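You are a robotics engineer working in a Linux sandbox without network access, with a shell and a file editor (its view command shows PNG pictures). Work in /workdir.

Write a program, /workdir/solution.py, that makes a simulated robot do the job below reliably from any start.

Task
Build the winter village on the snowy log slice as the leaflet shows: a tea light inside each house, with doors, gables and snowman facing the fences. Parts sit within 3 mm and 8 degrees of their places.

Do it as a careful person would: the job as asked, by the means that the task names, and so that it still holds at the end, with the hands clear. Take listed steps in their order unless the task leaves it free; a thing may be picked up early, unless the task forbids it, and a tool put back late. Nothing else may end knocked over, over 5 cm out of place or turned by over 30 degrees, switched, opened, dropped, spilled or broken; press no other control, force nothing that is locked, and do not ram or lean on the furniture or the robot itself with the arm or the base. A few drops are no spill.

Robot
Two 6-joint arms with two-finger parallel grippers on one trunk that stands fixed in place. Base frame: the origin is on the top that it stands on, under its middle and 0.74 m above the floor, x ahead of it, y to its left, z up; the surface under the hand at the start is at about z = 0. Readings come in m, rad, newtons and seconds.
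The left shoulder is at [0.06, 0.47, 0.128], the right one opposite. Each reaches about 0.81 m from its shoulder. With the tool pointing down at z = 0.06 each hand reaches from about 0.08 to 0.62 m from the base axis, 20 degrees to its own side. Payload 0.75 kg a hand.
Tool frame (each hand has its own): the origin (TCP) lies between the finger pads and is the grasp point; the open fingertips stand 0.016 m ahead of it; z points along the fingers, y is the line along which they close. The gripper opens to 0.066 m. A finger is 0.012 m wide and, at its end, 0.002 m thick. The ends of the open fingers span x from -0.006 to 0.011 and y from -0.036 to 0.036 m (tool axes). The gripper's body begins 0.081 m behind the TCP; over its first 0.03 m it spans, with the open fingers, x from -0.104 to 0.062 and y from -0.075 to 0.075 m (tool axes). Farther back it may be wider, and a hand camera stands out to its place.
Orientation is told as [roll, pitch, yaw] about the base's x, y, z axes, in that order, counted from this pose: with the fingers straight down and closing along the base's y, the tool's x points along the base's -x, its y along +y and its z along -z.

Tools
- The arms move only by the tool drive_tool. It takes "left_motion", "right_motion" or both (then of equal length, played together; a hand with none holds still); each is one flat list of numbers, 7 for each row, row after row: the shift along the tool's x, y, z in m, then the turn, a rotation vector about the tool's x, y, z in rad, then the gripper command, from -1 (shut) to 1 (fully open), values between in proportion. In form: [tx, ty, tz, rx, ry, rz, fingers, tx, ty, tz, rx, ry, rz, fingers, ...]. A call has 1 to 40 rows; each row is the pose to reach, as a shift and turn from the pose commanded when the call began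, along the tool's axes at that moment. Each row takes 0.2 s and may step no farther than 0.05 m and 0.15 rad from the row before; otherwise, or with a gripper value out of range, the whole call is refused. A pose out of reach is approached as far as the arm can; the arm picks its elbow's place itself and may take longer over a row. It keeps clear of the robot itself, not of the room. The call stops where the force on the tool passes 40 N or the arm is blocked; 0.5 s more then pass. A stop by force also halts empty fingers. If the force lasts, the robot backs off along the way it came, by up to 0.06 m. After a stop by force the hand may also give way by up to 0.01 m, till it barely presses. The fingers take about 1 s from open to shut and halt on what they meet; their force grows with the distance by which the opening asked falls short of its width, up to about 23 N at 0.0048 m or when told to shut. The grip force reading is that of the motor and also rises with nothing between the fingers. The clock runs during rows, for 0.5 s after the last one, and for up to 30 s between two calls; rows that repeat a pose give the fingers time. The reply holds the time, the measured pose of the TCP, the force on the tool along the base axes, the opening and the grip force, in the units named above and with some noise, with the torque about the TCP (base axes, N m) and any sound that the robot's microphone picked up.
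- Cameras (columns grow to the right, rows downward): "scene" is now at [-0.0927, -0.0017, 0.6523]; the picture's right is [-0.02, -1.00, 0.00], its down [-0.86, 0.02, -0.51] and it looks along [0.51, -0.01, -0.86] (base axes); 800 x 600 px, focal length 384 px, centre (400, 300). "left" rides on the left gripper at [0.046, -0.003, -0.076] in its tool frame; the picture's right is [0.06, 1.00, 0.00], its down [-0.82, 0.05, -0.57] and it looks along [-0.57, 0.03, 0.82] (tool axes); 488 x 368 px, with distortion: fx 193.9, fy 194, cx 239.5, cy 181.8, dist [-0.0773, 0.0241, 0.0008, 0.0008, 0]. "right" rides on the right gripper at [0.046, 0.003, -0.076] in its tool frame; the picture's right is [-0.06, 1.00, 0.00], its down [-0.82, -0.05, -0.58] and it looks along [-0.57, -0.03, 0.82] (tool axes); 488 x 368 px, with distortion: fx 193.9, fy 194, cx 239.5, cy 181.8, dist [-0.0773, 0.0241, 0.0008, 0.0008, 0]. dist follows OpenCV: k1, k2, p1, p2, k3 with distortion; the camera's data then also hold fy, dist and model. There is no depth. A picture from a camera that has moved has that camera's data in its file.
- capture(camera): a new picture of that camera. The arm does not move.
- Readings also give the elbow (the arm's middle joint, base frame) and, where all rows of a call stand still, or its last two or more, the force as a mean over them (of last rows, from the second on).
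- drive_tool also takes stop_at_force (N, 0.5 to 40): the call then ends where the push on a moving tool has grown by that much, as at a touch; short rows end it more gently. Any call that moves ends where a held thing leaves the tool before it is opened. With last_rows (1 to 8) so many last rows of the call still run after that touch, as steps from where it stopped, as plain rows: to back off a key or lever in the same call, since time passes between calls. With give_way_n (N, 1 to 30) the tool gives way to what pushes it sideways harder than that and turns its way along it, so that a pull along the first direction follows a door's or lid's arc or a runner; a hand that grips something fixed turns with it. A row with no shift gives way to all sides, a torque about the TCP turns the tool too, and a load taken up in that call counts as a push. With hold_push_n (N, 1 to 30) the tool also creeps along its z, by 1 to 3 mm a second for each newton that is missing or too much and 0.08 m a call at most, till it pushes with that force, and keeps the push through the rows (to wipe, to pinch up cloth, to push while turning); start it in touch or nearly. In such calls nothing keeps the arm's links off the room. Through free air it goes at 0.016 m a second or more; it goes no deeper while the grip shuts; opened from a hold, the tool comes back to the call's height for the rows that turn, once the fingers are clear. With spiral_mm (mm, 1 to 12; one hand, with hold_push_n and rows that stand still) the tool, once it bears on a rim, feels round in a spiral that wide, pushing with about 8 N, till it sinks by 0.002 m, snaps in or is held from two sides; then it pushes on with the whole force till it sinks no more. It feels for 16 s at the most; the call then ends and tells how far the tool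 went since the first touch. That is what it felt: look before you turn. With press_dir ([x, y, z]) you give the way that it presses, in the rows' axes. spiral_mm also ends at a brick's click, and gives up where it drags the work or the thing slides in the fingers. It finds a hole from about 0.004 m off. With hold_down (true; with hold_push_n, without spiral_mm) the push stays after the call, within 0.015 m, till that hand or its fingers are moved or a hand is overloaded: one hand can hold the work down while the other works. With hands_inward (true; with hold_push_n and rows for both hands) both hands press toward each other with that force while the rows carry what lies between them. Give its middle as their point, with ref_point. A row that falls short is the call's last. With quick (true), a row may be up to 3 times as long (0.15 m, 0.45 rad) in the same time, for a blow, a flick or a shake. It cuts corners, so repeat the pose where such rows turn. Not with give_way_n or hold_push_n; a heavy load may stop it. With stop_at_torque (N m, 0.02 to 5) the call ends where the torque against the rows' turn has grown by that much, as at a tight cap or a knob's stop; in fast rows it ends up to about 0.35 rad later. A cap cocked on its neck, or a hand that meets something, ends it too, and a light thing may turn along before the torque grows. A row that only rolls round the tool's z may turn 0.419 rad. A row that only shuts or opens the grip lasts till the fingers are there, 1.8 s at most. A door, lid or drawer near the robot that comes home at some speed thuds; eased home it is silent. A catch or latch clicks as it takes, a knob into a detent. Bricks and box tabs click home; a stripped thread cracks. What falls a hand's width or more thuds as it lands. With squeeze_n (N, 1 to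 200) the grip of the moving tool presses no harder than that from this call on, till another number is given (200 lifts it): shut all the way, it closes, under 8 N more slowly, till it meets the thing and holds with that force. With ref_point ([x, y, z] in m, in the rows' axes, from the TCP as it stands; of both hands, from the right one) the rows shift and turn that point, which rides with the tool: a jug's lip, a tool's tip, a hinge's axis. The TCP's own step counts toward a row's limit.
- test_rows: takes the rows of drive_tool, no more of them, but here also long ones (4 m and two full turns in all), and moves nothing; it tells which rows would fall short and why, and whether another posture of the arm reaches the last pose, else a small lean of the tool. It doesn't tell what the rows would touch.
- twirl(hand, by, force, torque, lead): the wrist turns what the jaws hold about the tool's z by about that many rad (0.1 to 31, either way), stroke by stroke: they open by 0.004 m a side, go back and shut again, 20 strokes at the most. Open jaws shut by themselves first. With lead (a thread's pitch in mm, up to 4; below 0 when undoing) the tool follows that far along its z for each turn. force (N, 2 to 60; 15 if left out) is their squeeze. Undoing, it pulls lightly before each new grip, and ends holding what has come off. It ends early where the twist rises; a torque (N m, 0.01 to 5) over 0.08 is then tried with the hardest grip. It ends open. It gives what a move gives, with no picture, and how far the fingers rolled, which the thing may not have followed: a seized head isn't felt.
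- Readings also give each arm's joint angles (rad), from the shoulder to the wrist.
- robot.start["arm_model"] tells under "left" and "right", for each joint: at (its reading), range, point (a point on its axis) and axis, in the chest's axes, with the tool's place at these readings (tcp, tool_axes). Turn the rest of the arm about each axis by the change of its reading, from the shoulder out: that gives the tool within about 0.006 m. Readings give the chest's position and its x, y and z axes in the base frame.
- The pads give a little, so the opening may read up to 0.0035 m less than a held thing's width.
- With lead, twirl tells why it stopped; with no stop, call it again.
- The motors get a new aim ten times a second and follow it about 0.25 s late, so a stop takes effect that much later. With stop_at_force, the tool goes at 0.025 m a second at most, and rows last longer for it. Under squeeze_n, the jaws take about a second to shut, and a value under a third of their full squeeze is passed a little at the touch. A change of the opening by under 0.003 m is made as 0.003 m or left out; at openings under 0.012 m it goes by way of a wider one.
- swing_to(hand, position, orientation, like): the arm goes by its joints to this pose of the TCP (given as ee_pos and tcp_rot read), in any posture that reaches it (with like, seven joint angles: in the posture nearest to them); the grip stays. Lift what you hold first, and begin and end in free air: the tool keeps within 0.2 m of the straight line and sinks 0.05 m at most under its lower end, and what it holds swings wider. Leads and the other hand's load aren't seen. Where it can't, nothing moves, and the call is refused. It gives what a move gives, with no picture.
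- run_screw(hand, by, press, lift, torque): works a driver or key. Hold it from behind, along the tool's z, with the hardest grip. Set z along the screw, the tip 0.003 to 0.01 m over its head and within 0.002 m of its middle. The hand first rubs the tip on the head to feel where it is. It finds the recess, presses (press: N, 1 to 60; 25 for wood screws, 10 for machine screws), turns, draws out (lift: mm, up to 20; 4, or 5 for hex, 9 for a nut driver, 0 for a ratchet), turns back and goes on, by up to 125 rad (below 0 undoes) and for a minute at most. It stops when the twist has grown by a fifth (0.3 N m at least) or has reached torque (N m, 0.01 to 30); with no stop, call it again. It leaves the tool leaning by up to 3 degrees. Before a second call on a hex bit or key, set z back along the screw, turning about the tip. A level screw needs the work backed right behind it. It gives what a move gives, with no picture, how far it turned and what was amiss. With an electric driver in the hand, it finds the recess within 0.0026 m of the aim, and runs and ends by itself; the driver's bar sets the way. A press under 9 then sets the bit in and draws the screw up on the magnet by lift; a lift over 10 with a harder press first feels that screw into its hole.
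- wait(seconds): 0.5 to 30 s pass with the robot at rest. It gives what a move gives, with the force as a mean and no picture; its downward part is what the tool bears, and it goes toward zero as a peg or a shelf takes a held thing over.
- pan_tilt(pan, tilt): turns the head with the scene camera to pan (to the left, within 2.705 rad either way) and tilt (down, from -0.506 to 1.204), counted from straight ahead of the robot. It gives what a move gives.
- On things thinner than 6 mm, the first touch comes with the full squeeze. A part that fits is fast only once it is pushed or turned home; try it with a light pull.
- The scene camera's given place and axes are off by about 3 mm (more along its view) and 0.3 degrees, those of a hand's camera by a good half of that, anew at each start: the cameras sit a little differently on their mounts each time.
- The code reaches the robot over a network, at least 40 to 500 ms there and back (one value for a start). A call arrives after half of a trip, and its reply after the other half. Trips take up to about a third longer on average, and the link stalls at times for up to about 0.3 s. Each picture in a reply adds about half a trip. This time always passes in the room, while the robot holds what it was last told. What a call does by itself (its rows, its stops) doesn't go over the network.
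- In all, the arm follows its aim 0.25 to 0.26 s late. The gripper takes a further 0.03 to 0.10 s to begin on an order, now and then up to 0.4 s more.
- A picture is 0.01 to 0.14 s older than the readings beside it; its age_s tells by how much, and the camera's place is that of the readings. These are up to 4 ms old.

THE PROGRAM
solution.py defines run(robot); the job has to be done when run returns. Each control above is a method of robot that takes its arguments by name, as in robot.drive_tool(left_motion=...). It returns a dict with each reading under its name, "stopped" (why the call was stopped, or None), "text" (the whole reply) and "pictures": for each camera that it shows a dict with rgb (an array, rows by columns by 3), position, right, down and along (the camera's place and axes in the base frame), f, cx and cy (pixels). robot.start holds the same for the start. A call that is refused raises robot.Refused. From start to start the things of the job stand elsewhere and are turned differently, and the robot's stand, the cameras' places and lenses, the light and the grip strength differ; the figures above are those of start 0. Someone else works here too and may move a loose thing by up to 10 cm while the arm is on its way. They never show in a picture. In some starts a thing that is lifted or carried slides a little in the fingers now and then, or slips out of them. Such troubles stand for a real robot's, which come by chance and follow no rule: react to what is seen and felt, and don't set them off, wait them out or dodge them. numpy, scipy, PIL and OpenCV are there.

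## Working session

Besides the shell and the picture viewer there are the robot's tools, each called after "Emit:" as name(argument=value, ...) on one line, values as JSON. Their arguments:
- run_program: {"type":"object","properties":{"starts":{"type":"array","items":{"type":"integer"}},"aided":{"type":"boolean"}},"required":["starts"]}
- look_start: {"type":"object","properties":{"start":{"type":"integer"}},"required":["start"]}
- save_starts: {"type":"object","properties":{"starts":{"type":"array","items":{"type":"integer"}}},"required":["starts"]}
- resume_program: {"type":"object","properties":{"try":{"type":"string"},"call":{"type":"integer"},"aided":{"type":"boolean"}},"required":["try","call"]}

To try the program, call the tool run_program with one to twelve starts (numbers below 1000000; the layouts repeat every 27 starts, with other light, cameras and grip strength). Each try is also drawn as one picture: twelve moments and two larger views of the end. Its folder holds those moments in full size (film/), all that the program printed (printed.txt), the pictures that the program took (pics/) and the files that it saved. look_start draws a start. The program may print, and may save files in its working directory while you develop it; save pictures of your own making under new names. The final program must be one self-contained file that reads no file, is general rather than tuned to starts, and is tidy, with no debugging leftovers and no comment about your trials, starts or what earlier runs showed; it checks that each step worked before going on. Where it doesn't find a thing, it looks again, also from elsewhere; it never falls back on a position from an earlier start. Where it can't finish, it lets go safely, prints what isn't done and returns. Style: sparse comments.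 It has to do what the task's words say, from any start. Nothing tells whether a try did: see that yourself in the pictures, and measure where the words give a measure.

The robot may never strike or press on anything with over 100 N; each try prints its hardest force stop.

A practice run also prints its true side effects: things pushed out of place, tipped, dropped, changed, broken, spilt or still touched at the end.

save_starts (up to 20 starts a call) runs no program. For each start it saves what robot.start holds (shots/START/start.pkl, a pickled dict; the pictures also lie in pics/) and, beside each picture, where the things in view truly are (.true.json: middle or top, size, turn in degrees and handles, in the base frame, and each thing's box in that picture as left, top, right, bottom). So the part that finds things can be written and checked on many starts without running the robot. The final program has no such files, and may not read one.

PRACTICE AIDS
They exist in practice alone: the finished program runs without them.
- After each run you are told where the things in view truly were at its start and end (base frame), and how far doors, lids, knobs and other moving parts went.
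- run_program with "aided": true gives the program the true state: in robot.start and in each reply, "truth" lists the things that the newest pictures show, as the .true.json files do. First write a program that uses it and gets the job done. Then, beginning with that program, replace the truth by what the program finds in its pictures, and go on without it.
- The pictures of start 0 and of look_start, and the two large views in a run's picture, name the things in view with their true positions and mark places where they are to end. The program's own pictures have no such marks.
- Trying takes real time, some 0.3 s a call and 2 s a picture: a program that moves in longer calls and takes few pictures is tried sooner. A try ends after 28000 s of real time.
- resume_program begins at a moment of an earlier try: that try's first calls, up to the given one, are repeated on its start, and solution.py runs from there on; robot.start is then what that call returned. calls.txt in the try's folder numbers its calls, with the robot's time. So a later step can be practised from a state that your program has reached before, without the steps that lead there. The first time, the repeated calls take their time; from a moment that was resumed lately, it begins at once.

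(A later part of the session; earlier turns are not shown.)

Emit:
run_program(starts=[308,309,310,311,312,313,314,315])

```text
start 308: the program ran to its end; ended at 1281 s after 717 calls; force stops 0; side effects: none; picture: runs/033_start308/film.png
truly, at the start (base frame, m): snowy log slice middle [0.33, 0.0, 0.027], turned -90.0 degrees; battery tea light middle [0.143, 0.328, 0.024], turned -68.0 degrees; red cottage middle [0.498, 0.362, 0.031], turned -42.0 degrees; battery tea light middle [0.134, 0.201, 0.018], turned -112.0 degrees; white chapel middle [0.398, 0.277, 0.035], turned 136.0 degrees; white gabled roof middle [0.42, -0.265, 0.032], turned -100.0 degrees; battery tea light middle [0.163, 0.129, 0.03], turned 16.0 degrees; blue cottage middle [0.333, 0.372, 0.035], turned 54.0 degrees; blue gabled roof middle [0.307, -0.399, 0.032], turned 66.0 degrees; clock tower middle [0.425, 0.195, 0.058], turned -90.0 degrees; tower spire middle [0.43, -0.185, 0.041], turned -70.0 degrees; green village fir middle [0.275, 0.266, 0.055], turned -135.0 degrees; green village fir middle [0.28, 0.201, 0.055], turned 9.0 degrees; teal village fir middle [0.284, -0.296, 0.043], turned 169.0 degrees; picket fence middle [0.21, -0.255, 0.029], turned -90.0 degrees; picket fence middle [0.21, -0.345, 0.029], turned -90.0 degrees
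truly, at the end (base frame, m): snowy log slice middle [0.33, 0.0, 0.027], turned -90.0 degrees; red cottage middle [0.349, 0.087, 0.059], turned -90.0 degrees; red gabled roof middle [0.349, 0.087, 0.095], turned -90.0 degrees; white chapel middle [0.388, 0.012, 0.059], turned -90.0 degrees; white gabled roof middle [0.389, 0.012, 0.095], turned -90.0 degrees; blue cottage middle [0.346, -0.094, 0.059], turned -90.0 degrees; blue gabled roof middle [0.347, -0.094, 0.095], turned 90.0 degrees; clock tower middle [0.396, -0.042, 0.078], turned -90.0 degrees; tower spire middle [0.396, -0.042, 0.143], turned 0.0 degrees; green village fir middle [0.292, 0.112, 0.075], turned -154.0 degrees; green village fir middle [0.404, 0.068, 0.075], turned -163.0 degrees; teal village fir middle [0.286, -0.108, 0.063], turned 28.0 degrees; picket fence middle [0.255, -0.048, 0.049], turned -90.0 degrees; picket fence middle [0.256, 0.048, 0.049], turned -90.0 degrees; little snowman middle [0.308, 0.022, 0.06], turned -90.0 degrees; model street lantern middle [0.312, -0.03, 0.069], turned -102.0 degrees
[718] clutter 302
END calls 718 wall 1818 in calls 1692

start 309: the program ran to its end; ended at 1078 s after 671 calls; force stops 0; side effects: none; picture: runs/033_start309/film.png
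truly, at the start (base frame, m): snowy log slice middle [0.33, 0.0, 0.027], turned -90.0 degrees; battery tea light middle [0.118, 0.299, 0.018], turned 61.0 degrees; red cottage middle [0.478, 0.407, 0.03], turned 166.0 degrees; red gabled roof middle [0.42, -0.355, 0.032], turned -85.0 degrees; battery tea light middle [0.144, 0.024, 0.024], turned -97.0 degrees; white chapel middle [0.403, 0.277, 0.035], turned 74.0 degrees; white gabled roof middle [0.45, -0.285, 0.032], turned -3.0 degrees; battery tea light middle [0.144, -0.074, 0.024], turned -135.0 degrees; blue cottage middle [0.356, 0.351, 0.035], turned 167.0 degrees; blue gabled roof middle [0.313, -0.385, 0.032], turned -137.0 degrees; clock tower middle [0.425, 0.195, 0.058], turned -90.0 degrees; tower spire middle [0.4, -0.188, 0.041], turned -24.0 degrees; green village fir middle [0.287, 0.277, 0.055], turned 55.0 degrees; green village fir middle [0.31, 0.205, 0.055], turned -90.0 degrees; teal village fir middle [0.37, -0.263, 0.043], turned -44.0 degrees; picket fence middle [0.21, -0.255, 0.029], turned -90.0 degrees
truly, at the end (base frame, m): snowy log slice middle [0.33, 0.0, 0.027], turned -90.0 degrees; red cottage middle [0.348, 0.089, 0.059], turned -90.0 degrees; red gabled roof middle [0.348, 0.089, 0.095], turned 91.0 degrees; white chapel middle [0.388, 0.013, 0.059], turned -90.0 degrees; white gabled roof middle [0.388, 0.013, 0.095], turned 90.0 degrees; blue cottage middle [0.347, -0.094, 0.059], turned -90.0 degrees; blue gabled roof middle [0.347, -0.094, 0.095], turned -90.0 degrees; clock tower middle [0.397, -0.041, 0.078], turned -90.0 degrees; tower spire middle [0.397, -0.041, 0.143], turned -90.0 degrees; green village fir middle [0.292, 0.112, 0.075], turned 33.0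 degrees; green village fir middle [0.404, 0.068, 0.075], turned 103.0 degrees; teal village fir middle [0.286, -0.108, 0.063], turned 178.0 degrees; picket fence middle [0.256, 0.049, 0.049], turned -90.0 degrees; picket fence middle [0.257, -0.047, 0.049], turned -90.0 degrees; little snowman middle [0.307, 0.022, 0.06], turned -88.0 degrees; model street lantern middle [0.312, -0.03, 0.069], turned -95.0 degrees
[672] clutter 285
END calls 672 wall 1561 in calls 1470

start 310: the program ran to its end; ended at 1016 s after 733 calls; force stops 0; side effects: none; picture: runs/033_start310/film.png
truly, at the start (base frame, m): snowy log slice middle [0.33, 0.0, 0.027], turned -90.0 degrees; battery tea light middle [0.204, 0.418, 0.023], turned 108.0 degrees; red cottage middle [0.43, 0.377, 0.035], turned -104.0 degrees; red gabled roof middle [0.42, -0.355, 0.032], turned -85.0 degrees; battery tea light middle [0.208, 0.208, 0.03], turned 148.0 degrees; white chapel middle [0.386, 0.272, 0.035], turned -158.0 degrees; white gabled roof middle [0.39, -0.267, 0.032], turned 95.0 degrees; battery tea light middle [0.146, 0.113, 0.024], turned -176.0 degrees; blue cottage middle [0.329, 0.412, 0.032], turned 137.0 degrees; blue gabled roof middle [0.269, -0.416, 0.027], turned -98.0 degrees; clock tower middle [0.425, 0.195, 0.058], turned -90.0 degrees; tower spire middle [0.38, -0.2, 0.041], turned -65.0 degrees; green village fir middle [0.32, 0.275, 0.055], turned -90.0 degrees; green village fir middle [0.277, 0.212, 0.055], turned -135.0 degrees; picket fence middle [0.21, -0.255, 0.029], turned -90.0 degrees; picket fence middle [0.21, -0.345, 0.029], turned -90.0 degrees
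truly, at the end (base frame, m): snowy log slice middle [0.33, 0.0, 0.027], turned -90.0 degrees; red cottage middle [0.349, 0.088, 0.059], turned -90.0 degrees; red gabled roof middle [0.349, 0.088, 0.095], turned -90.0 degrees; white chapel middle [0.388, 0.012, 0.059], turned -90.0 degrees; white gabled roof middle [0.388, 0.012, 0.095], turned 90.0 degrees; blue cottage middle [0.347, -0.094, 0.059], turned -90.0 degrees; blue gabled roof middle [0.347, -0.093, 0.095], turned 90.0 degrees; clock tower middle [0.397, -0.042, 0.078], turned -90.0 degrees; tower spire middle [0.397, -0.042, 0.143], turned 0.0 degrees; green village fir middle [0.293, 0.111, 0.075], turned -116.0 degrees; green village fir middle [0.404, 0.068, 0.075], turned 57.0 degrees; teal village fir middle [0.287, -0.108, 0.063], turned -104.0 degrees; picket fence middle [0.257, -0.048, 0.049], turned -90.0 degrees; picket fence middle [0.257, 0.048, 0.049], turned -90.0 degrees; little snowman middle [0.308, 0.022, 0.06], turned -89.0 degrees; model street lantern middle [0.312, -0.03, 0.069], turned -61.0 degrees
[734] clutter 265
END calls 734 wall 1657 in calls 1517

start 311: the program ran to its end; ended at 1047 s after 644 calls; force stops 0; side effects: none; picture: runs/033_start311/film.png
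truly, at the start (base frame, m): snowy log slice middle [0.33, 0.0, 0.027], turned -90.0 degrees; battery tea light middle [0.207, 0.339, 0.03], turned -87.0 degrees; red cottage middle [0.4, 0.418, 0.03], turned 1.0 degrees; red gabled roof middle [0.432, -0.36, 0.032], turned -165.0 degrees; battery tea light middle [0.146, 0.207, 0.024], turned -168.0 degrees; white chapel middle [0.468, 0.308, 0.035], turned 175.0 degrees; white gabled roof middle [0.433, -0.274, 0.032], turned -85.0 degrees; battery tea light middle [0.265, 0.269, 0.03], turned -6.0 degrees; blue cottage middle [0.307, 0.398, 0.035], turned -64.0 degrees; blue gabled roof middle [0.32, -0.414, 0.028], turned 164.0 degrees; clock tower middle [0.422, 0.215, 0.058], turned -104.0 degrees; tower spire middle [0.384, -0.189, 0.041], turned -12.0 degrees; green village fir middle [0.396, 0.3, 0.055], turned 94.0 degrees; green village fir middle [0.351, 0.193, 0.055], turned 175.0 degrees; teal village fir middle [0.312, -0.304, 0.043], turned 113.0 degrees; picket fence middle [0.21, -0.255, 0.029], turned -90.0 degrees
truly, at the end (base frame, m): snowy log slice middle [0.33, -0.001, 0.027], turned -90.0 degrees; red cottage middle [0.348, 0.088, 0.059], turned -90.0 degrees; red gabled roof middle [0.347, 0.088, 0.095], turned 90.0 degrees; white chapel middle [0.388, 0.011, 0.059], turned -89.0 degrees; white gabled roof middle [0.388, 0.011, 0.095], turned -89.0 degrees; blue cottage middle [0.347, -0.095, 0.059], turned -90.0 degrees; blue gabled roof middle [0.347, -0.095, 0.095], turned -89.0 degrees; clock tower middle [0.396, -0.042, 0.078], turned -90.0 degrees; tower spire middle [0.397, -0.042, 0.143], turned -90.0 degrees; green village fir middle [0.403, 0.068, 0.075], turned 59.0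 degrees; green village fir middle [0.291, 0.111, 0.075], turned -41.0 degrees; teal village fir middle [0.286, -0.109, 0.063], turned -19.0 degrees; picket fence middle [0.256, 0.047, 0.049], turned -90.0 degrees; picket fence middle [0.256, -0.049, 0.049], turned -90.0 degrees; little snowman middle [0.307, 0.021, 0.06], turned -90.0 degrees; model street lantern middle [0.312, -0.031, 0.069], turned -115.0 degrees
[645] clutter 177
END calls 645 wall 1663 in calls 1550

start 312: the program ran to its end; ended at 714 s after 269 calls; force stops 0; side effects: none; picture: runs/033_start312/film.png
truly, at the start (base frame, m): snowy log slice middle [0.33, 0.0, 0.027], turned -90.0 degrees; battery tea light middle [0.127, 0.336, 0.018], turned -6.0 degrees; red cottage middle [0.382, 0.353, 0.035], turned 13.0 degrees; red gabled roof middle [0.471, -0.418, 0.026], turned 98.0 degrees; battery tea light middle [0.145, 0.073, 0.024], turned -71.0 degrees; white chapel middle [0.467, 0.286, 0.035], turned -148.0 degrees; white gabled roof middle [0.402, -0.275, 0.032], turned 102.0 degrees; battery tea light middle [0.144, 0.243, 0.024], turned -59.0 degrees; blue cottage middle [0.294, 0.345, 0.035], turned -95.0 degrees; blue gabled roof middle [0.279, -0.359, 0.032], turned 7.0 degrees; clock tower middle [0.363, 0.19, 0.058], turned 22.0 degrees; tower spire middle [0.278, -0.19, 0.041], turned -162.0 degrees; green village fir middle [0.375, 0.286, 0.055], turned -9.0 degrees; green village fir middle [0.31, 0.205, 0.055], turned -90.0 degrees; teal village fir middle [0.367, -0.384, 0.043], turned -30.0 degrees; picket fence middle [0.21, -0.255, 0.029], turned -90.0 degrees
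truly, at the end (base frame, m): snowy log slice middle [0.33, 0.0, 0.027], turned -90.0 degrees; battery tea light middle [0.348, 0.089, 0.05], turned 17.0 degrees; red cottage middle [0.382, 0.353, 0.035], turned 13.0 degrees; red gabled roof middle [0.471, -0.418, 0.026], turned 97.0 degrees; battery tea light middle [0.389, -0.046, 0.05], turned 132.0 degrees; white chapel middle [0.467, 0.286, 0.035], turned -148.0 degrees; white gabled roof middle [0.402, -0.275, 0.032], turned 102.0 degrees; battery tea light middle [0.389, 0.012, 0.05], turned 74.0 degrees; blue cottage middle [0.294, 0.345, 0.035], turned -95.0 degrees; blue gabled roof middle [0.279, -0.359, 0.032], turned 7.0 degrees; clock tower middle [0.363, 0.19, 0.058], turned 22.0 degrees; tower spire middle [0.278, -0.19, 0.041], turned -162.0 degrees; green village fir middle [0.375, 0.286, 0.055], turned -9.0 degrees; green village fir middle [0.31, 0.205, 0.055], turned -90.0 degrees; teal village fir middle [0.367, -0.384, 0.043], turned -30.0 degrees; picket fence middle [0.21, -0.255, 0.029], turned -90.0 degrees
Not done: the fence (right slot).
END calls 270 wall 804 in calls 696

start 313: the program ran to its end; ended at 1078 s after 648 calls; force stops 0; side effects: none; picture: runs/033_start313/film.png
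truly, at the start (base frame, m): snowy log slice middle [0.33, 0.0, 0.027], turned -90.0 degrees; battery tea light middle [0.143, 0.359, 0.024], turned 85.0 degrees; red cottage middle [0.432, 0.383, 0.035], turned 5.0 degrees; red gabled roof middle [0.448, -0.417, 0.026], turned -2.0 degrees; battery tea light middle [0.142, 0.16, 0.023], turned -150.0 degrees; white chapel middle [0.45, 0.252, 0.035], turned -84.0 degrees; white gabled roof middle [0.385, -0.262, 0.032], turned -60.0 degrees; battery tea light middle [0.248, 0.235, 0.03], turned -171.0 degrees; blue cottage middle [0.301, 0.379, 0.035], turned 134.0 degrees; blue gabled roof middle [0.288, -0.377, 0.032], turned -61.0 degrees; clock tower middle [0.425, 0.195, 0.058], turned -90.0 degrees; tower spire middle [0.43, -0.185, 0.041], turned -70.0 degrees; green village fir middle [0.364, 0.244, 0.055], turned 91.0 degrees; green village fir middle [0.31, 0.205, 0.055], turned -90.0 degrees; teal village fir middle [0.276, -0.292, 0.043], turned -140.0 degrees; picket fence middle [0.21, -0.255, 0.029], turned -90.0 degrees
truly, at the end (base frame, m): snowy log slice middle [0.331, 0.0, 0.027], turned -90.0 degrees; red cottage middle [0.349, 0.087, 0.059], turned -90.0 degrees; red gabled roof middle [0.349, 0.087, 0.095], turned -90.0 degrees; white chapel middle [0.388, 0.011, 0.059], turned -90.0 degrees; white gabled roof middle [0.388, 0.011, 0.095], turned -90.0 degrees; blue cottage middle [0.347, -0.094, 0.059], turned -90.0 degrees; blue gabled roof middle [0.347, -0.094, 0.095], turned 90.0 degrees; clock tower middle [0.397, -0.042, 0.078], turned -90.0 degrees; tower spire middle [0.397, -0.042, 0.143], turned -2.0 degrees; green village fir middle [0.405, 0.067, 0.075], turned 77.0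 degrees; green village fir middle [0.293, 0.112, 0.075], turned -118.0 degrees; teal village fir middle [0.286, -0.109, 0.063], turned 77.0 degrees; picket fence middle [0.257, -0.048, 0.049], turned -90.0 degrees; picket fence middle [0.257, 0.048, 0.049], turned -90.0 degrees; little snowman middle [0.308, 0.022, 0.06], turned -90.0 degrees; model street lantern middle [0.313, -0.03, 0.069], turned -103.0 degrees
[649] clutter 248
END calls 649 wall 1585 in calls 1480

start 314: the program ran to its end; ended at 1237 s after 616 calls; force stops 0; side effects: none; picture: runs/033_start314/film.png
truly, at the start (base frame, m): snowy log slice middle [0.33, 0.0, 0.027], turned -90.0 degrees; battery tea light middle [0.223, 0.383, 0.03], turned -60.0 degrees; red cottage middle [0.403, 0.39, 0.035], turned -169.0 degrees; red gabled roof middle [0.381, -0.411, 0.029], turned -117.0 degrees; battery tea light middle [0.163, 0.078, 0.03], turned 16.0 degrees; white chapel middle [0.394, 0.268, 0.035], turned 53.0 degrees; white gabled roof middle [0.42, -0.265, 0.032], turned -100.0 degrees; battery tea light middle [0.144, 0.263, 0.024], turned 49.0 degrees; blue cottage middle [0.278, 0.311, 0.035], turned 65.0 degrees; blue gabled roof middle [0.271, -0.348, 0.032], turned 140.0 degrees; clock tower middle [0.425, 0.195, 0.058], turned -90.0 degrees; tower spire middle [0.43, -0.185, 0.041], turned -70.0 degrees; green village fir middle [0.6, 0.24, 0.014], turned 91.0 degrees; green village fir middle [0.28, 0.218, 0.055], turned -57.0 degrees; teal village fir middle [0.347, -0.316, 0.043], turned -133.0 degrees; picket fence middle [0.21, -0.255, 0.029], turned -90.0 degrees
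truly, at the end (base frame, m): snowy log slice middle [0.33, 0.0, 0.027], turned -90.0 degrees; red cottage middle [0.349, 0.088, 0.059], turned -90.0 degrees; red gabled roof middle [0.349, 0.089, 0.095], turned 90.0 degrees; white chapel middle [0.388, 0.012, 0.059], turned -90.0 degrees; white gabled roof middle [0.388, 0.012, 0.095], turned -90.0 degrees; blue cottage middle [0.347, -0.094, 0.059], turned -90.0 degrees; blue gabled roof middle [0.347, -0.094, 0.095], turned -89.0 degrees; clock tower middle [0.397, -0.042, 0.078], turned -90.0 degrees; tower spire middle [0.397, -0.042, 0.143], turned -1.0 degrees; green village fir middle [0.293, 0.112, 0.075], turned 149.0 degrees; green village fir middle [0.405, 0.068, 0.075], turned 139.0 degrees; teal village fir middle [0.286, -0.108, 0.063], turned 105.0 degrees; picket fence middle [0.257, 0.049, 0.049], turned -90.0 degrees; picket fence middle [0.256, -0.047, 0.049], turned -90.0 degrees; little snowman middle [0.308, 0.022, 0.06], turned -90.0 degrees; model street lantern middle [0.312, -0.03, 0.069], turned -95.0 degrees
[617] clutter 263
END calls 617 wall 1746 in calls 1632

start 315: the program ran to its end; ended at 908 s after 603 calls; force stops 0; side effects: none; picture: runs/033_start315/film.png
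truly, at the start (base frame, m): snowy log slice middle [0.33, 0.0, 0.027], turned -90.0 degrees; battery tea light middle [0.177, 0.317, 0.03], turned -91.0 degrees; red cottage middle [0.428, 0.421, 0.03], turned 121.0 degrees; red gabled roof middle [0.42, -0.355, 0.032], turned -85.0 degrees; battery tea light middle [0.131, 0.19, 0.018], turned 95.0 degrees; white chapel middle [0.46, 0.291, 0.035], turned 97.0 degrees; white gabled roof middle [0.42, -0.265, 0.032], turned -100.0 degrees; battery tea light middle [0.174, 0.109, 0.03], turned 95.0 degrees; blue cottage middle [0.339, 0.392, 0.035], turned 55.0 degrees; blue gabled roof middle [0.333, -0.321, 0.032], turned 84.0 degrees; clock tower middle [0.419, 0.218, 0.058], turned -108.0 degrees; tower spire middle [0.373, -0.188, 0.041], turned -138.0 degrees; green village fir middle [0.378, 0.312, 0.055], turned -111.0 degrees; green village fir middle [0.31, 0.205, 0.055], turned -90.0 degrees; teal village fir middle [0.489, -0.352, 0.031], turned -29.0 degrees; picket fence middle [0.21, -0.255, 0.029], turned -90.0 degrees
truly, at the end (base frame, m): snowy log slice middle [0.33, 0.0, 0.027], turned -90.0 degrees; red cottage middle [0.349, 0.088, 0.059], turned -90.0 degrees; red gabled roof middle [0.349, 0.089, 0.095], turned 90.0 degrees; white chapel middle [0.389, 0.012, 0.059], turned -90.0 degrees; white gabled roof middle [0.388, 0.012, 0.095], turned -89.0 degrees; blue cottage middle [0.347, -0.094, 0.059], turned -89.0 degrees; blue gabled roof middle [0.347, -0.095, 0.095], turned 91.0 degrees; clock tower middle [0.396, -0.042, 0.078], turned -90.0 degrees; tower spire middle [0.397, -0.042, 0.143], turned -90.0 degrees; green village fir middle [0.292, 0.112, 0.075], turned -152.0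 degrees; green village fir middle [0.405, 0.068, 0.075], turned 89.0 degrees; teal village fir middle [0.286, -0.108, 0.063], turned 19.0 degrees; picket fence middle [0.257, -0.048, 0.049], turned -90.0 degrees; picket fence middle [0.256, 0.048, 0.049], turned -90.0 degrees; little snowman middle [0.307, 0.022, 0.06], turned -88.0 degrees; model street lantern middle [0.312, -0.03, 0.069], turned -61.0 degrees
[604] clutter 273
END calls 604 wall 1377 in calls 1286
```

```bash
cd /workdir; grep -n -B1 "Setback\|Error\|Not done" runs/033_start312/log.txt | cut -c1-260 | tail -40; ls runs/033_start312; for d in runs/033_*; do echo $d; grep -c Setback $d/log.txt; done
```

```text
89-[68] PLAN 1 tea light 1.65 True left 34.80 48.80 <135.9 241.0 59.3 yaw 174.0 tilt 19.4> <389.1 10.0 62.4 yaw -60.0 tilt 7.3>
90:Setback: stopped in row 25 (left hand): the held thing left the tool; the commanded pose is now the measured one
--
154-[152] width 26.50 33.80
155:Setback: the tea light is not in the fingers as it was
--
195-[214] clutter 211
196:Setback: the tea light is not to be seen
--
246-[265] grip tea light [-1.3 1.4 0.6 -0.2 -0.0 -0.5] 0.00 35
247:Setback: the fingers did not close on the tea light
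248-[265] 
249:Not done: the tea light (white).
250:Not done: the tea light (blue).
251:Not done: the red house (red).
252:Not done: the white house (white).
253:Not done: the blue house (blue).
254:Not done: the red roof (red).
255:Not done: the white roof (white).
256:Not done: the blue roof (blue).
257:Not done: the tower (tower).
258:Not done: the spire (tower).
259:Not done: the green fir (back).
260:Not done: the green fir (left).
261:Not done: the teal fir (right).
262:Not done: the lamp (lamp).
263:Not done: the snowman (snowman).
264:Not done: the fence (left slot).
265:Not done: the fence (right slot).
calls.txt
film
film.png
log.txt
ov
pics
printed.txt
prog.py
rec.pkl
solution.py
runs/033_start308
2
runs/033_start309
1
runs/033_start310
0
runs/033_start311
0
runs/033_start312
4
runs/033_start313
0
runs/033_start314
0
runs/033_start315
0
```

```bash
cd /workdir; cat src/h_job.py
```

```text
# ---------------------------------------------------------------- the job

# Target (x, y on the hand's own side), distance, heading and pitch of the looks around.
TOUR = np.array([(330, 0, 270, -30, 10), (330, 20, 250, -110, 20), (320, 30, 240, 55, 0), (380, 340, 280, 90, 18),
                 (380, 320, 300, 0, 25), (370, 300, 290, -85, 28), (330, 320, 280, -175, 15),
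                 (170, 230, 260, -130, 10)])
HOVER, PECKS, PATIENCE, MOST_MOVES = 4, 9, 10, 250


class Job:
    def __init__(self, robot):
        self.robot, self.scene = robot, Scene()
        self.arms = [Arm(robot, 'left'), Arm(robot, 'right')]
        self.busy, self.head, self.surprises = None, None, []
        self.troubles, self.detours = Counter(), Counter()

    # Getting about

    def travel(self, arm, q, relief=None):
        relief = relief or self.scene.relief()
        if self.busy not in (None, arm):
            self.park(self.busy, relief)
        self.busy = arm
        arm.follow(route(arm, q, relief))
        if arm.held:
            arm.held.T = arm.tool() @ arm.held.in_hand

    def park(self, arm, relief=None):
        self.travel(arm, arm.pointing_down(300, 430, 220), relief)
        self.busy = None

    # Looking

    def hand_view(self, arm):
        picture = self.robot.capture(camera=arm.name)['pictures'][arm.name]
        view = View(picture, arm.camera(), [apply(arm.tool(), both(FINGER.quads, arm.width))])
        if arm.tint is not None:
            view.classify(arm.tint)
        return view

    def far_view(self, arm):
        """A picture past what the hand holds."""
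        view = self.hand_view(arm)
        if arm.held:
            view.block(apply(arm.held.T, arm.held.mesh.solid))
        return view

    def head_view(self):
        picture = self.robot.capture(camera='scene')['pictures']['scene']
        view = View(picture, camera_pose(picture) if self.head is None else self.head)
        view.classify(tint_of([view]))
        if self.head is None:
            self.scene.find_board(view)
            self.head = view.T
        self.scene.find_leaflet(view)
        return view

    def tour(self, arm, relief, vary):
        """Pictures from all around one side. The first tour also calibrates the arm."""
        shots = []
        for x, y, distance, heading, pitch in TOUR + vary * RANDOM.standard_normal(TOUR.shape) * [50, 50, 15, 25, 6]:
            q = arm.joints(arm.looking([x, y * arm.side, 30], distance + np.arange(0, 121, 20),
                                       heading * DEG * arm.side, pitch * DEG))
            q = q[relief.passable(arm, q)]
            if len(q):
                self.travel(arm, q[0], relief)
                shots.append((arm.q, self.far_view(arm)))
        if arm.tint is None:
            self.calibrate(arm, shots)
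        return [view for _, view in shots]

    def calibrate(self, arm, shots):
        """Finds the camera's cast and the arm's errors, roughly at first and then once more from there."""
        sightings = {}
        for rough in (4, 0):
            arm.tint = tint_of([view for _, view in shots])
            for q, view in shots:
                view.T, doubt = arm.camera(q), rough / (1 + len(sightings)) + .5
                view.classify(arm.tint)
                seen = align_camera(view, self.scene.fixtures(), spread(*[3 * doubt] * 3, *[doubt] * 3))
                sightings[view] = q, view.T, seen
                if rough or view is shots[-1][1]:
                    arm.calibrate(sightings.values())

    def survey(self, vary):
        """Finds the parts anew from all around. If some don't show, looks closer at what is not accounted for."""
        scene = self.scene
        for arm in sorted(self.arms, key=lambda arm: arm is not self.busy):
            self.park(arm)
            arm.opening = 0 if arm.held else OPEN
        for part in scene.parts:
            part.views = part.views[:part.in_hand is not None]
        views = [self.head_view()]
        scene.find_village(views)
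        views, self.surprises, high = views + self.surprises, [], scene.relief().flooded()
        for arm in self.arms:
            views += self.tour(arm, high, vary)
            self.park(arm, high)
        scene.update(views)
        if scene.missing() and scene.heaps():
            for spot, side in itertools.product(scene.heaps(), (Z, unit(Z + Y), unit(Z - Y))):
                with suppress(Setback):
                    views.append(self.far_view(self.face(spot, side, high, views)))
            scene.update(views)

    def look_at(self, part, arm):
        """Corrects a part's pose by a new picture, which has to show it about where it was."""
        scene, view, lean = self.scene, self.hand_view(arm), .05 if part.upright else 2
        sigma = spread(2, 2, .4, lean, lean, 3)
        fits = [scene.refit(part, [view], sigma)]
        if fits[0][1] < .66:
            starts = likely_poses(*part.body, view, shift(part.centre),
                                  spread(8, 8, 0, 4 * int(lean), 4 * int(lean), 15))
            fits += [scene.refit(part, [view], sigma, start=start) for start in starts]
        T, share, due = max(fits, key=lambda fit: fit[1] * min(1, fit[2] / fits[0][2]) + .1 * (fit is fits[0]))
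        note('look', part.kind, offset(part.T, T, part.mesh.centre) / spread(1, 1, 1, 1, 1, 1), fits[0][1], share, due, view, [(part.mesh, T)], self.scene.bodies(part))
        if share < (.22 if part.faint else .33) and due > 8:
            scene.forget(part)
            self.surprises = [view]
            raise Setback(f'the {part.kind} is no longer where it was')
        part.T = T
        return view

    def face(self, spot, side, relief, views, *without):
        """Brings a hand's camera near a spot, to a new place as far to the given side as can be. Returns that arm."""
        distance, heading, pitch = np.mgrid[130:300:40, 0:360:20, -10:46:18].reshape(3, -1)
        faces, options = np.concatenate([apply(shift(-spot) @ T, m.solid) for m, T in self.scene.bodies(*without)]), []
        for arm in self.arms:
            q = arm.joints(arm.looking(spot, distance, heading * DEG, pitch * DEG))
            q = q[relief.passable(arm, q)]
            if len(q):
                eyes = arm.camera(q)[:, :3, 3]
                score = unit(eyes - spot) @ side - norm(eyes - spot) / 500 - (cast(faces, eyes - spot)[0] < 1)
                score += .2 * (arm is self.busy) - .4 * sum(norm(eyes - view.T[:3, 3]) < 60 for view in views)
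                options.append((score.max(), arm, q[score.argmax()]))
        if not options:
            raise Setback('no place to look from')
        _, arm, q = max(options, key=lambda option: option[0])
        self.travel(arm, q, relief)
        return arm

    def inspect(self, part, spot, side):
        """A close picture of a spot on a part."""
        scene = self.scene
        arm = self.face(point(part.T, spot), part.T[:3, :3] @ side, scene.relief(), part.views, part)
        view = self.look_at(part, arm)
        for body in scene.bodies(part)[:-3]:
            view.explain(*body)
        part.views.append(view)
        return view

    def orient(self, part):
        """Finds which way a house's door or the snowman's nose points, looking from more sides till it is plain."""
        if part.family == 'house':
            turns = shift(part.mesh.centre) @ pose(Rotation.create_group('O').as_matrix()) @ shift(-part.mesh.centre)
            spot, side, measure, margin = [-24, 0, 18], unit(.5 * Z - X), likeness, 250
        else:
            turns = turn(Z, np.arange(120) * 3 * DEG)
            spot, side, measure, margin = [-12, 0, 42], unit(1.5 * Z - X), face_marks, 2.2
        close = []
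        for looks in range(6):
            scores = measure(part.mesh, part.T @ turns, close or part.views)
            best = turns[scores.argmax()]
            rivals = np.trace(inv(best) @ turns, axis1=1, axis2=2) < 3.7
            part.T, scores = part.T @ best, scores - scores.max()
            frontal = [view for view in close if unit(point(inv(part.T), view.T[:3, 3]))[0] < -.25]
            note('orient', part.kind, scores[rivals].max(), part.T, len(frontal))
            if frontal and scores[rivals].max() < -margin or looks == 5:
                break
            other = inv(best) @ turns[rivals][scores[rivals].argmax()] if frontal and looks in (2, 4) else np.eye(4)
            before, view = part.T, self.inspect(part, point(other, spot), other[:3, :3] @ side)
            close = [view] if differ(before, part.T, part) else close + [view]
        part.views, part.oriented = frontal or close, True
        if part.family == 'snowman':
            part.T = self.scene.refit(part, part.views[-1:], SIGHTING, ())[0]

    def check_hold(self, arm, *expected):
        view, part, tool = self.hand_view(arm), arm.held, arm.tool()
        share = self.scene.fit_hold(part, view, tool, expected)
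        if part.oriented and (share < .22 or abs(arm.width - part.width) > 5):
            note('width', arm.width, part.width)
            part.oriented = False
            raise Setback(f'the {part.kind} is not in the fingers as it was')
        if part.family == 'snowman':
            part.T = self.scene.refit(part, [view], SIGHTING, ())[0]
        part.in_hand = rigid(inv(tool) @ part.T)
        return view

    def sight(self, view, index):
        """Fits the village, and the part that this step builds on, to a picture."""
        scene, under = self.scene, STEPS[index][2]
        share = scene.fit_village([view], SIGHTING)
        note('village', twist(scene.village) / spread(1, 1, 1, 1, 1, 1), share)
        if share < .35:
            raise Setback('the log slice is no longer where it was')
        if under is not None:
            base = scene.built[under]
            base.T, share, due = scene.refit(base, [view], spread(.4, .4, .2, .2, .2, .6), CLOSE[1:])
            if share < .33 and due > 30:
                raise Setback(f'the {base.kind} is no longer in its place')

    def verify(self, index, part):
        """Counts a step as built if its part is seen to sit right; in doubt, from two more sides."""
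        scene, sides = self.scene, [unit(Z - X + Y), unit(Z - X - Y)]
        if not part.oriented:
            self.orient(part)
        while True:
            for view in part.views:
                scene.register(view)
            if scene.seated(index, part, part.views):
                scene.built[index] = part
                return True
            if not sides:
                return False
            self.inspect(part, part.mesh.centre, sides.pop() @ part.T[:3, :3])

    # Handling

    def pick(self, plan):
        """Takes a part, unless a close look calls for a new plan."""
        arm, part, planned = plan.arm, plan.part, plan.part.T
        arm.opening = max(plan.opening, 14)
        above = apply(part.T, part.mesh.corners)[:, 2].max() + 25 - (part.T @ plan.grasp)[2, 3]
        high, low = (arm.joints(backed(part.T @ plan.grasp, height)) for height in (max(above, APPROACH), APPROACH))
        free = self.scene.relief().passable(arm, high[None])[0] and abs(high - low).max() < .4
        self.travel(arm, high if free else low)
        view = self.look_at(part, arm)
        if not differ(planned, part.T, part):
            arm.glide(backed(part.T @ plan.grasp, 20), 9)
            arm.settle(backed(part.T @ plan.grasp, 20), PAD, spread(1.5, 1.5, 5, 2, 2, 2), 2)
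            view = self.look_at(part, arm)
        goal = part.T @ plan.grasp
        cramped = self.scene.ground.clearance(apply(backed(goal, APPROACH), HAND_POINTS), 5) < 3
        if cramped or differ(planned, part.T, part):
            part.views, part.oriented = [view], part.symmetry > 1
            return
        arm.glide(backed(goal, 2), 8)
        if norm(arm.settle(shift(.5 * Z) @ goal, PAD, spread(1, 1, 1.2, 1.5, 1.5, 1.5), 4)[:3]) > 4:
            raise Setback(f'the fingers do not get around the {part.kind}')
        arm.grip(0, squeeze_n=part.squeeze)
        missed = twist(inv(arm.tool() @ shift(PAD)) @ goal @ shift(PAD))
        note('grip', part.kind, missed / spread(1, 1, 1, 1, 1, 1), arm.width, plan.width)
        if not -6 < arm.width - plan.width < 3 or arm.width < 1:
            raise Setback(f'the fingers did not close on the {part.kind}')
        part.in_hand = shift(PAD) @ from_twist(missed * [1, 0, 1, 0, 1, 0]) @ shift(-PAD) @ inv(plan.grasp)
        arm.held, part.width, part.holds, part.views = part, arm.width, [part.in_hand], []
        arm.glide(backed(arm.tool(), 25), 8)
        self.check_hold(arm)

    def let_go(self, arm, opening):
        part = arm.held
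        part.T = arm.tool() @ part.in_hand
        arm.grip(max(opening, 14))
        arm.held = part.in_hand = None
        arm.glide(backed(arm.tool(), 15), 5)
        arm.follow([raised(arm, arm.q, 30)], 12)

    def set_down(self, plan):
        arm, part, ground = plan.arm, plan.part, self.scene.ground
        self.travel(arm, arm.joints(shift(25 * Z) @ plan.target @ inv(part.in_hand)))
        self.check_hold(arm)
        foot, goal = part.in_hand[:3, 3], shift(6 * Z) @ plan.target @ inv(part.in_hand)
        arm.glide(goal, 8)
        arm.settle(goal, foot, spread(3, 3, 2, 1, 1, 3), 2)
        arm.lower(foot, plan.target[2, 3], 10, 2.5)
        self.let_go(arm, plan.release)
        if .5 < plan.target[2, 2] < .99:
            part.T = ground.resting(part.mesh, part.T @ facing(part.T[2, :3]))
        seen = fitted(*part.body, [self.hand_view(arm)], self.scene.bodies(part), ground)[0]
        part.T = ground.resting(part.mesh, seen)
        part.views, part.oriented = [self.look_at(part, arm)], part.symmetry > 1

    def insert(self, plan, index):
        scene, arm, part = self.scene, plan.arm, plan.part
        spin, depth = inv(scene.seat(index)[0]) @ plan.target, scene.seat(index)[1]

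        def aim(height):
            return scene.seat(index)[0] @ spin @ shift((depth + height) * Z) @ inv(part.in_hand)

        def descend(height, tolerance):
            arm.glide(aim(height + 1.5), 8)
            arm.settle(aim(height), part.in_hand[:3, 3], tolerance, 3)

        self.travel(arm, arm.joints(aim(40 if part.family == 'house' else 25)))
        self.sight(self.check_hold(arm), index)
        if part.family == 'house':
            descend(17, spread(1.2, 1.2, 3, 1, 1, 1))
        force, shakes = (2.5, (.8, 1.1)) if part.squeeze < 10 else (3.2, (1, 1.7))
        tall, exact = part.mesh.centre[2] > 25, spread(.65, .65, .65, 1.5, 1.5, .6 if part.symmetry < 24 else 3)
        for peck in range(PECKS):
            if differ(inv(plan.grasp), part.in_hand, part):
                return arm.follow([raised(arm, arm.q, 20)], 8)
            descend(HOVER, spread(1.5, 1.5, 1.5, .8, .8, .8 if part.symmetry < 24 else 3))
            holds = len(part.holds)
            self.sight(self.check_hold(arm), index)
            if len(part.holds) > holds:
                continue
            foot, aside = part.in_hand[:3, 3], shift(RANDOM.normal(0, .25 * min(peck, 3), 3) * [1, 1, 0])
            arm.settle(aside @ aim(-1), foot, exact, 5, hovering=True)
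            arm.lower(foot, point(aim(0), foot)[2], depth, force, shakes)
            self.sight(self.check_hold(arm, scene.seat(index)[0] @ spin), index)
            off = inv(scene.seat(index)[0]) @ part.T
            note('PECK', part.kind, peck, point(aim(0), foot)[:2], depth, twist(off @ inv(spin)) / spread(1, 1, 1, 1, 1, 1))
            # What has a shallow seat cannot topple, so in doubt it is let go and judged afterwards.
            proud = 1.3 + (depth - 4) * (1 + peck / 4) if depth < 7 else min(3.5 + peck, depth - 3.7)
            if off[2, 3] < proud and tilt_of(off) < (6 if tall else 3.3 + .4 * peck) * DEG:
                break
        else:
            raise Setback(f'the {part.kind} does not go in')
        self.let_go(arm, plan.release)
        part.views, part.oriented = [self.hand_view(arm)], part.symmetry > 1
        self.sight(part.views[0], index)
        if not self.verify(index, part):
            raise Setback(f'the {part.kind} does not sit in its place')
        arm.awkward.clear()

    # Deciding

    def plan(self, part):
        """The way to the part's seat or, where that is awkward, to a place from which it can be taken better."""
        scene, relief, direct = self.scene, self.scene.relief(part), None
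        if part.oriented and part.step is not None and scene.ready(part.step):
            seats = scene.seats(part.step, part)
            direct = Plan(self.arms, part, seats, np.zeros(len(seats)), relief, 40, final=True)
            if direct.cost <= 9:
                return direct
        places, later = resting_poses(self.arms, part, relief, scene.clutter)
        limit = direct.cost if direct and direct.arm else 70
        detour = Plan(self.arms, part, places, later + 2.5 * self.detours[part.step], relief, limit)
        return direct if direct and not detour.arm else detour

    def advance(self, index):
        """Takes the part for a step or what lies in its way, or goes on with the one in hand."""
        scene, kind = self.scene, STEPS[index][0]
        parts = [arm.held for arm in self.arms if arm.held]
        if not parts:
            parts = [p for p in scene.loose() if p.kind == kind]
            if not parts:
                raise Setback(f'the {kind} is not to be seen')
            for part in parts:
                if not part.oriented and (part.family == 'house' or part.T[2, 2] > .7):
                    self.orient(part)
                if part.oriented and norm(part.T[:3, 3] - scene.seat(index)[0][:3, 3]) < 8 and self.verify(index, part):
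                    return
            parts = scene.in_the_way(index) or parts
            for part in parts:
                part.step = index if part.kind == kind else None
        plan = min(map(self.plan, parts), key=lambda plan: plan.cost if plan.arm else np.inf)
        if not plan.arm:
            if plan.part.in_hand is None:
                scene.forget(plan.part)
            raise Setback(f'no way to move the {plan.part.kind}')
        note('PLAN', index, kind, plan.cost, plan.final, plan.arm.name, plan.opening, plan.release, plan.part.T @ plan.grasp @ pose(POINTING_DOWN), plan.target @ plan.grasp @ pose(POINTING_DOWN))
        if not plan.arm.held:
            self.pick(plan)
        elif plan.final:
            self.insert(plan, plan.part.step)
        else:
            self.detours[plan.part.step] += 1
            plan.part.rested.append(plan.target)
            self.set_down(plan)

    def withdraw(self, arm):
        """Gets the hand clear after a setback."""
        arm.awkward.append(arm.q)
        with suppress(Setback):
            if not arm.held and arm.opening < 14:
                arm.grip(max(arm.width + 12, 14))
            up = raised(arm, arm.q, 50)
            rise = self.scene.ground.passable(arm, up[None], 0)[0] and arm.tool()[2, 3] < 160
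            arm.follow([up if rise else arm.q], 10, rest=4)
        if arm.held and arm.width < 1:
            self.scene.forget(arm.held)
            arm.held = None

    def give_up(self):
        for arm in self.arms:
            with suppress(Setback):
                if arm.held:
                    arm.held.oriented, arm.held.step = False, None
                    plan = self.plan(arm.held)
                    if plan.arm:
                        self.set_down(plan)
            with suppress(Setback):
                if arm.held:
                    corners = apply(arm.tool() @ arm.held.in_hand, arm.held.mesh.corners)
                    arm.glide(shift((1 - (corners[:, 2] - self.scene.relief().height(corners)).min()) * Z) @ arm.tool())
            with suppress(Setback):
                if arm.held:
                    self.let_go(arm, arm.width + 12)
                self.park(arm)

    def unbuilt(self):
        return [i for i in range(len(STEPS)) if i not in self.scene.built]

    def work(self):
        stale = True
        for _ in range(MOST_MOVES):
            index = (self.unbuilt() + [len(STEPS)])[0]
            try:
                if stale or not self.unbuilt():
                    self.survey(self.troubles[index] > 1)
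                    stale = False
                    if not self.unbuilt():
                        return
                else:
                    self.advance(index)
            except (Setback, ValueError, LookupError, cv2.error) as setback:
                print('Setback:', setback)
                note('' if isinstance(setback, Setback) else 'Error ' + __import__('traceback').format_exc())
                stale = True
                self.troubles[index] += 1
                if self.busy:
                    self.withdraw(self.busy)
                if self.troubles[index] > PATIENCE:
                    break
        self.give_up()


def run(robot):
    job = Job(robot)
    job.work()
    for index in job.unbuilt():
        print(f'Not done: the {STEPS[index][0]} ({STEPS[index][1]}).')
```

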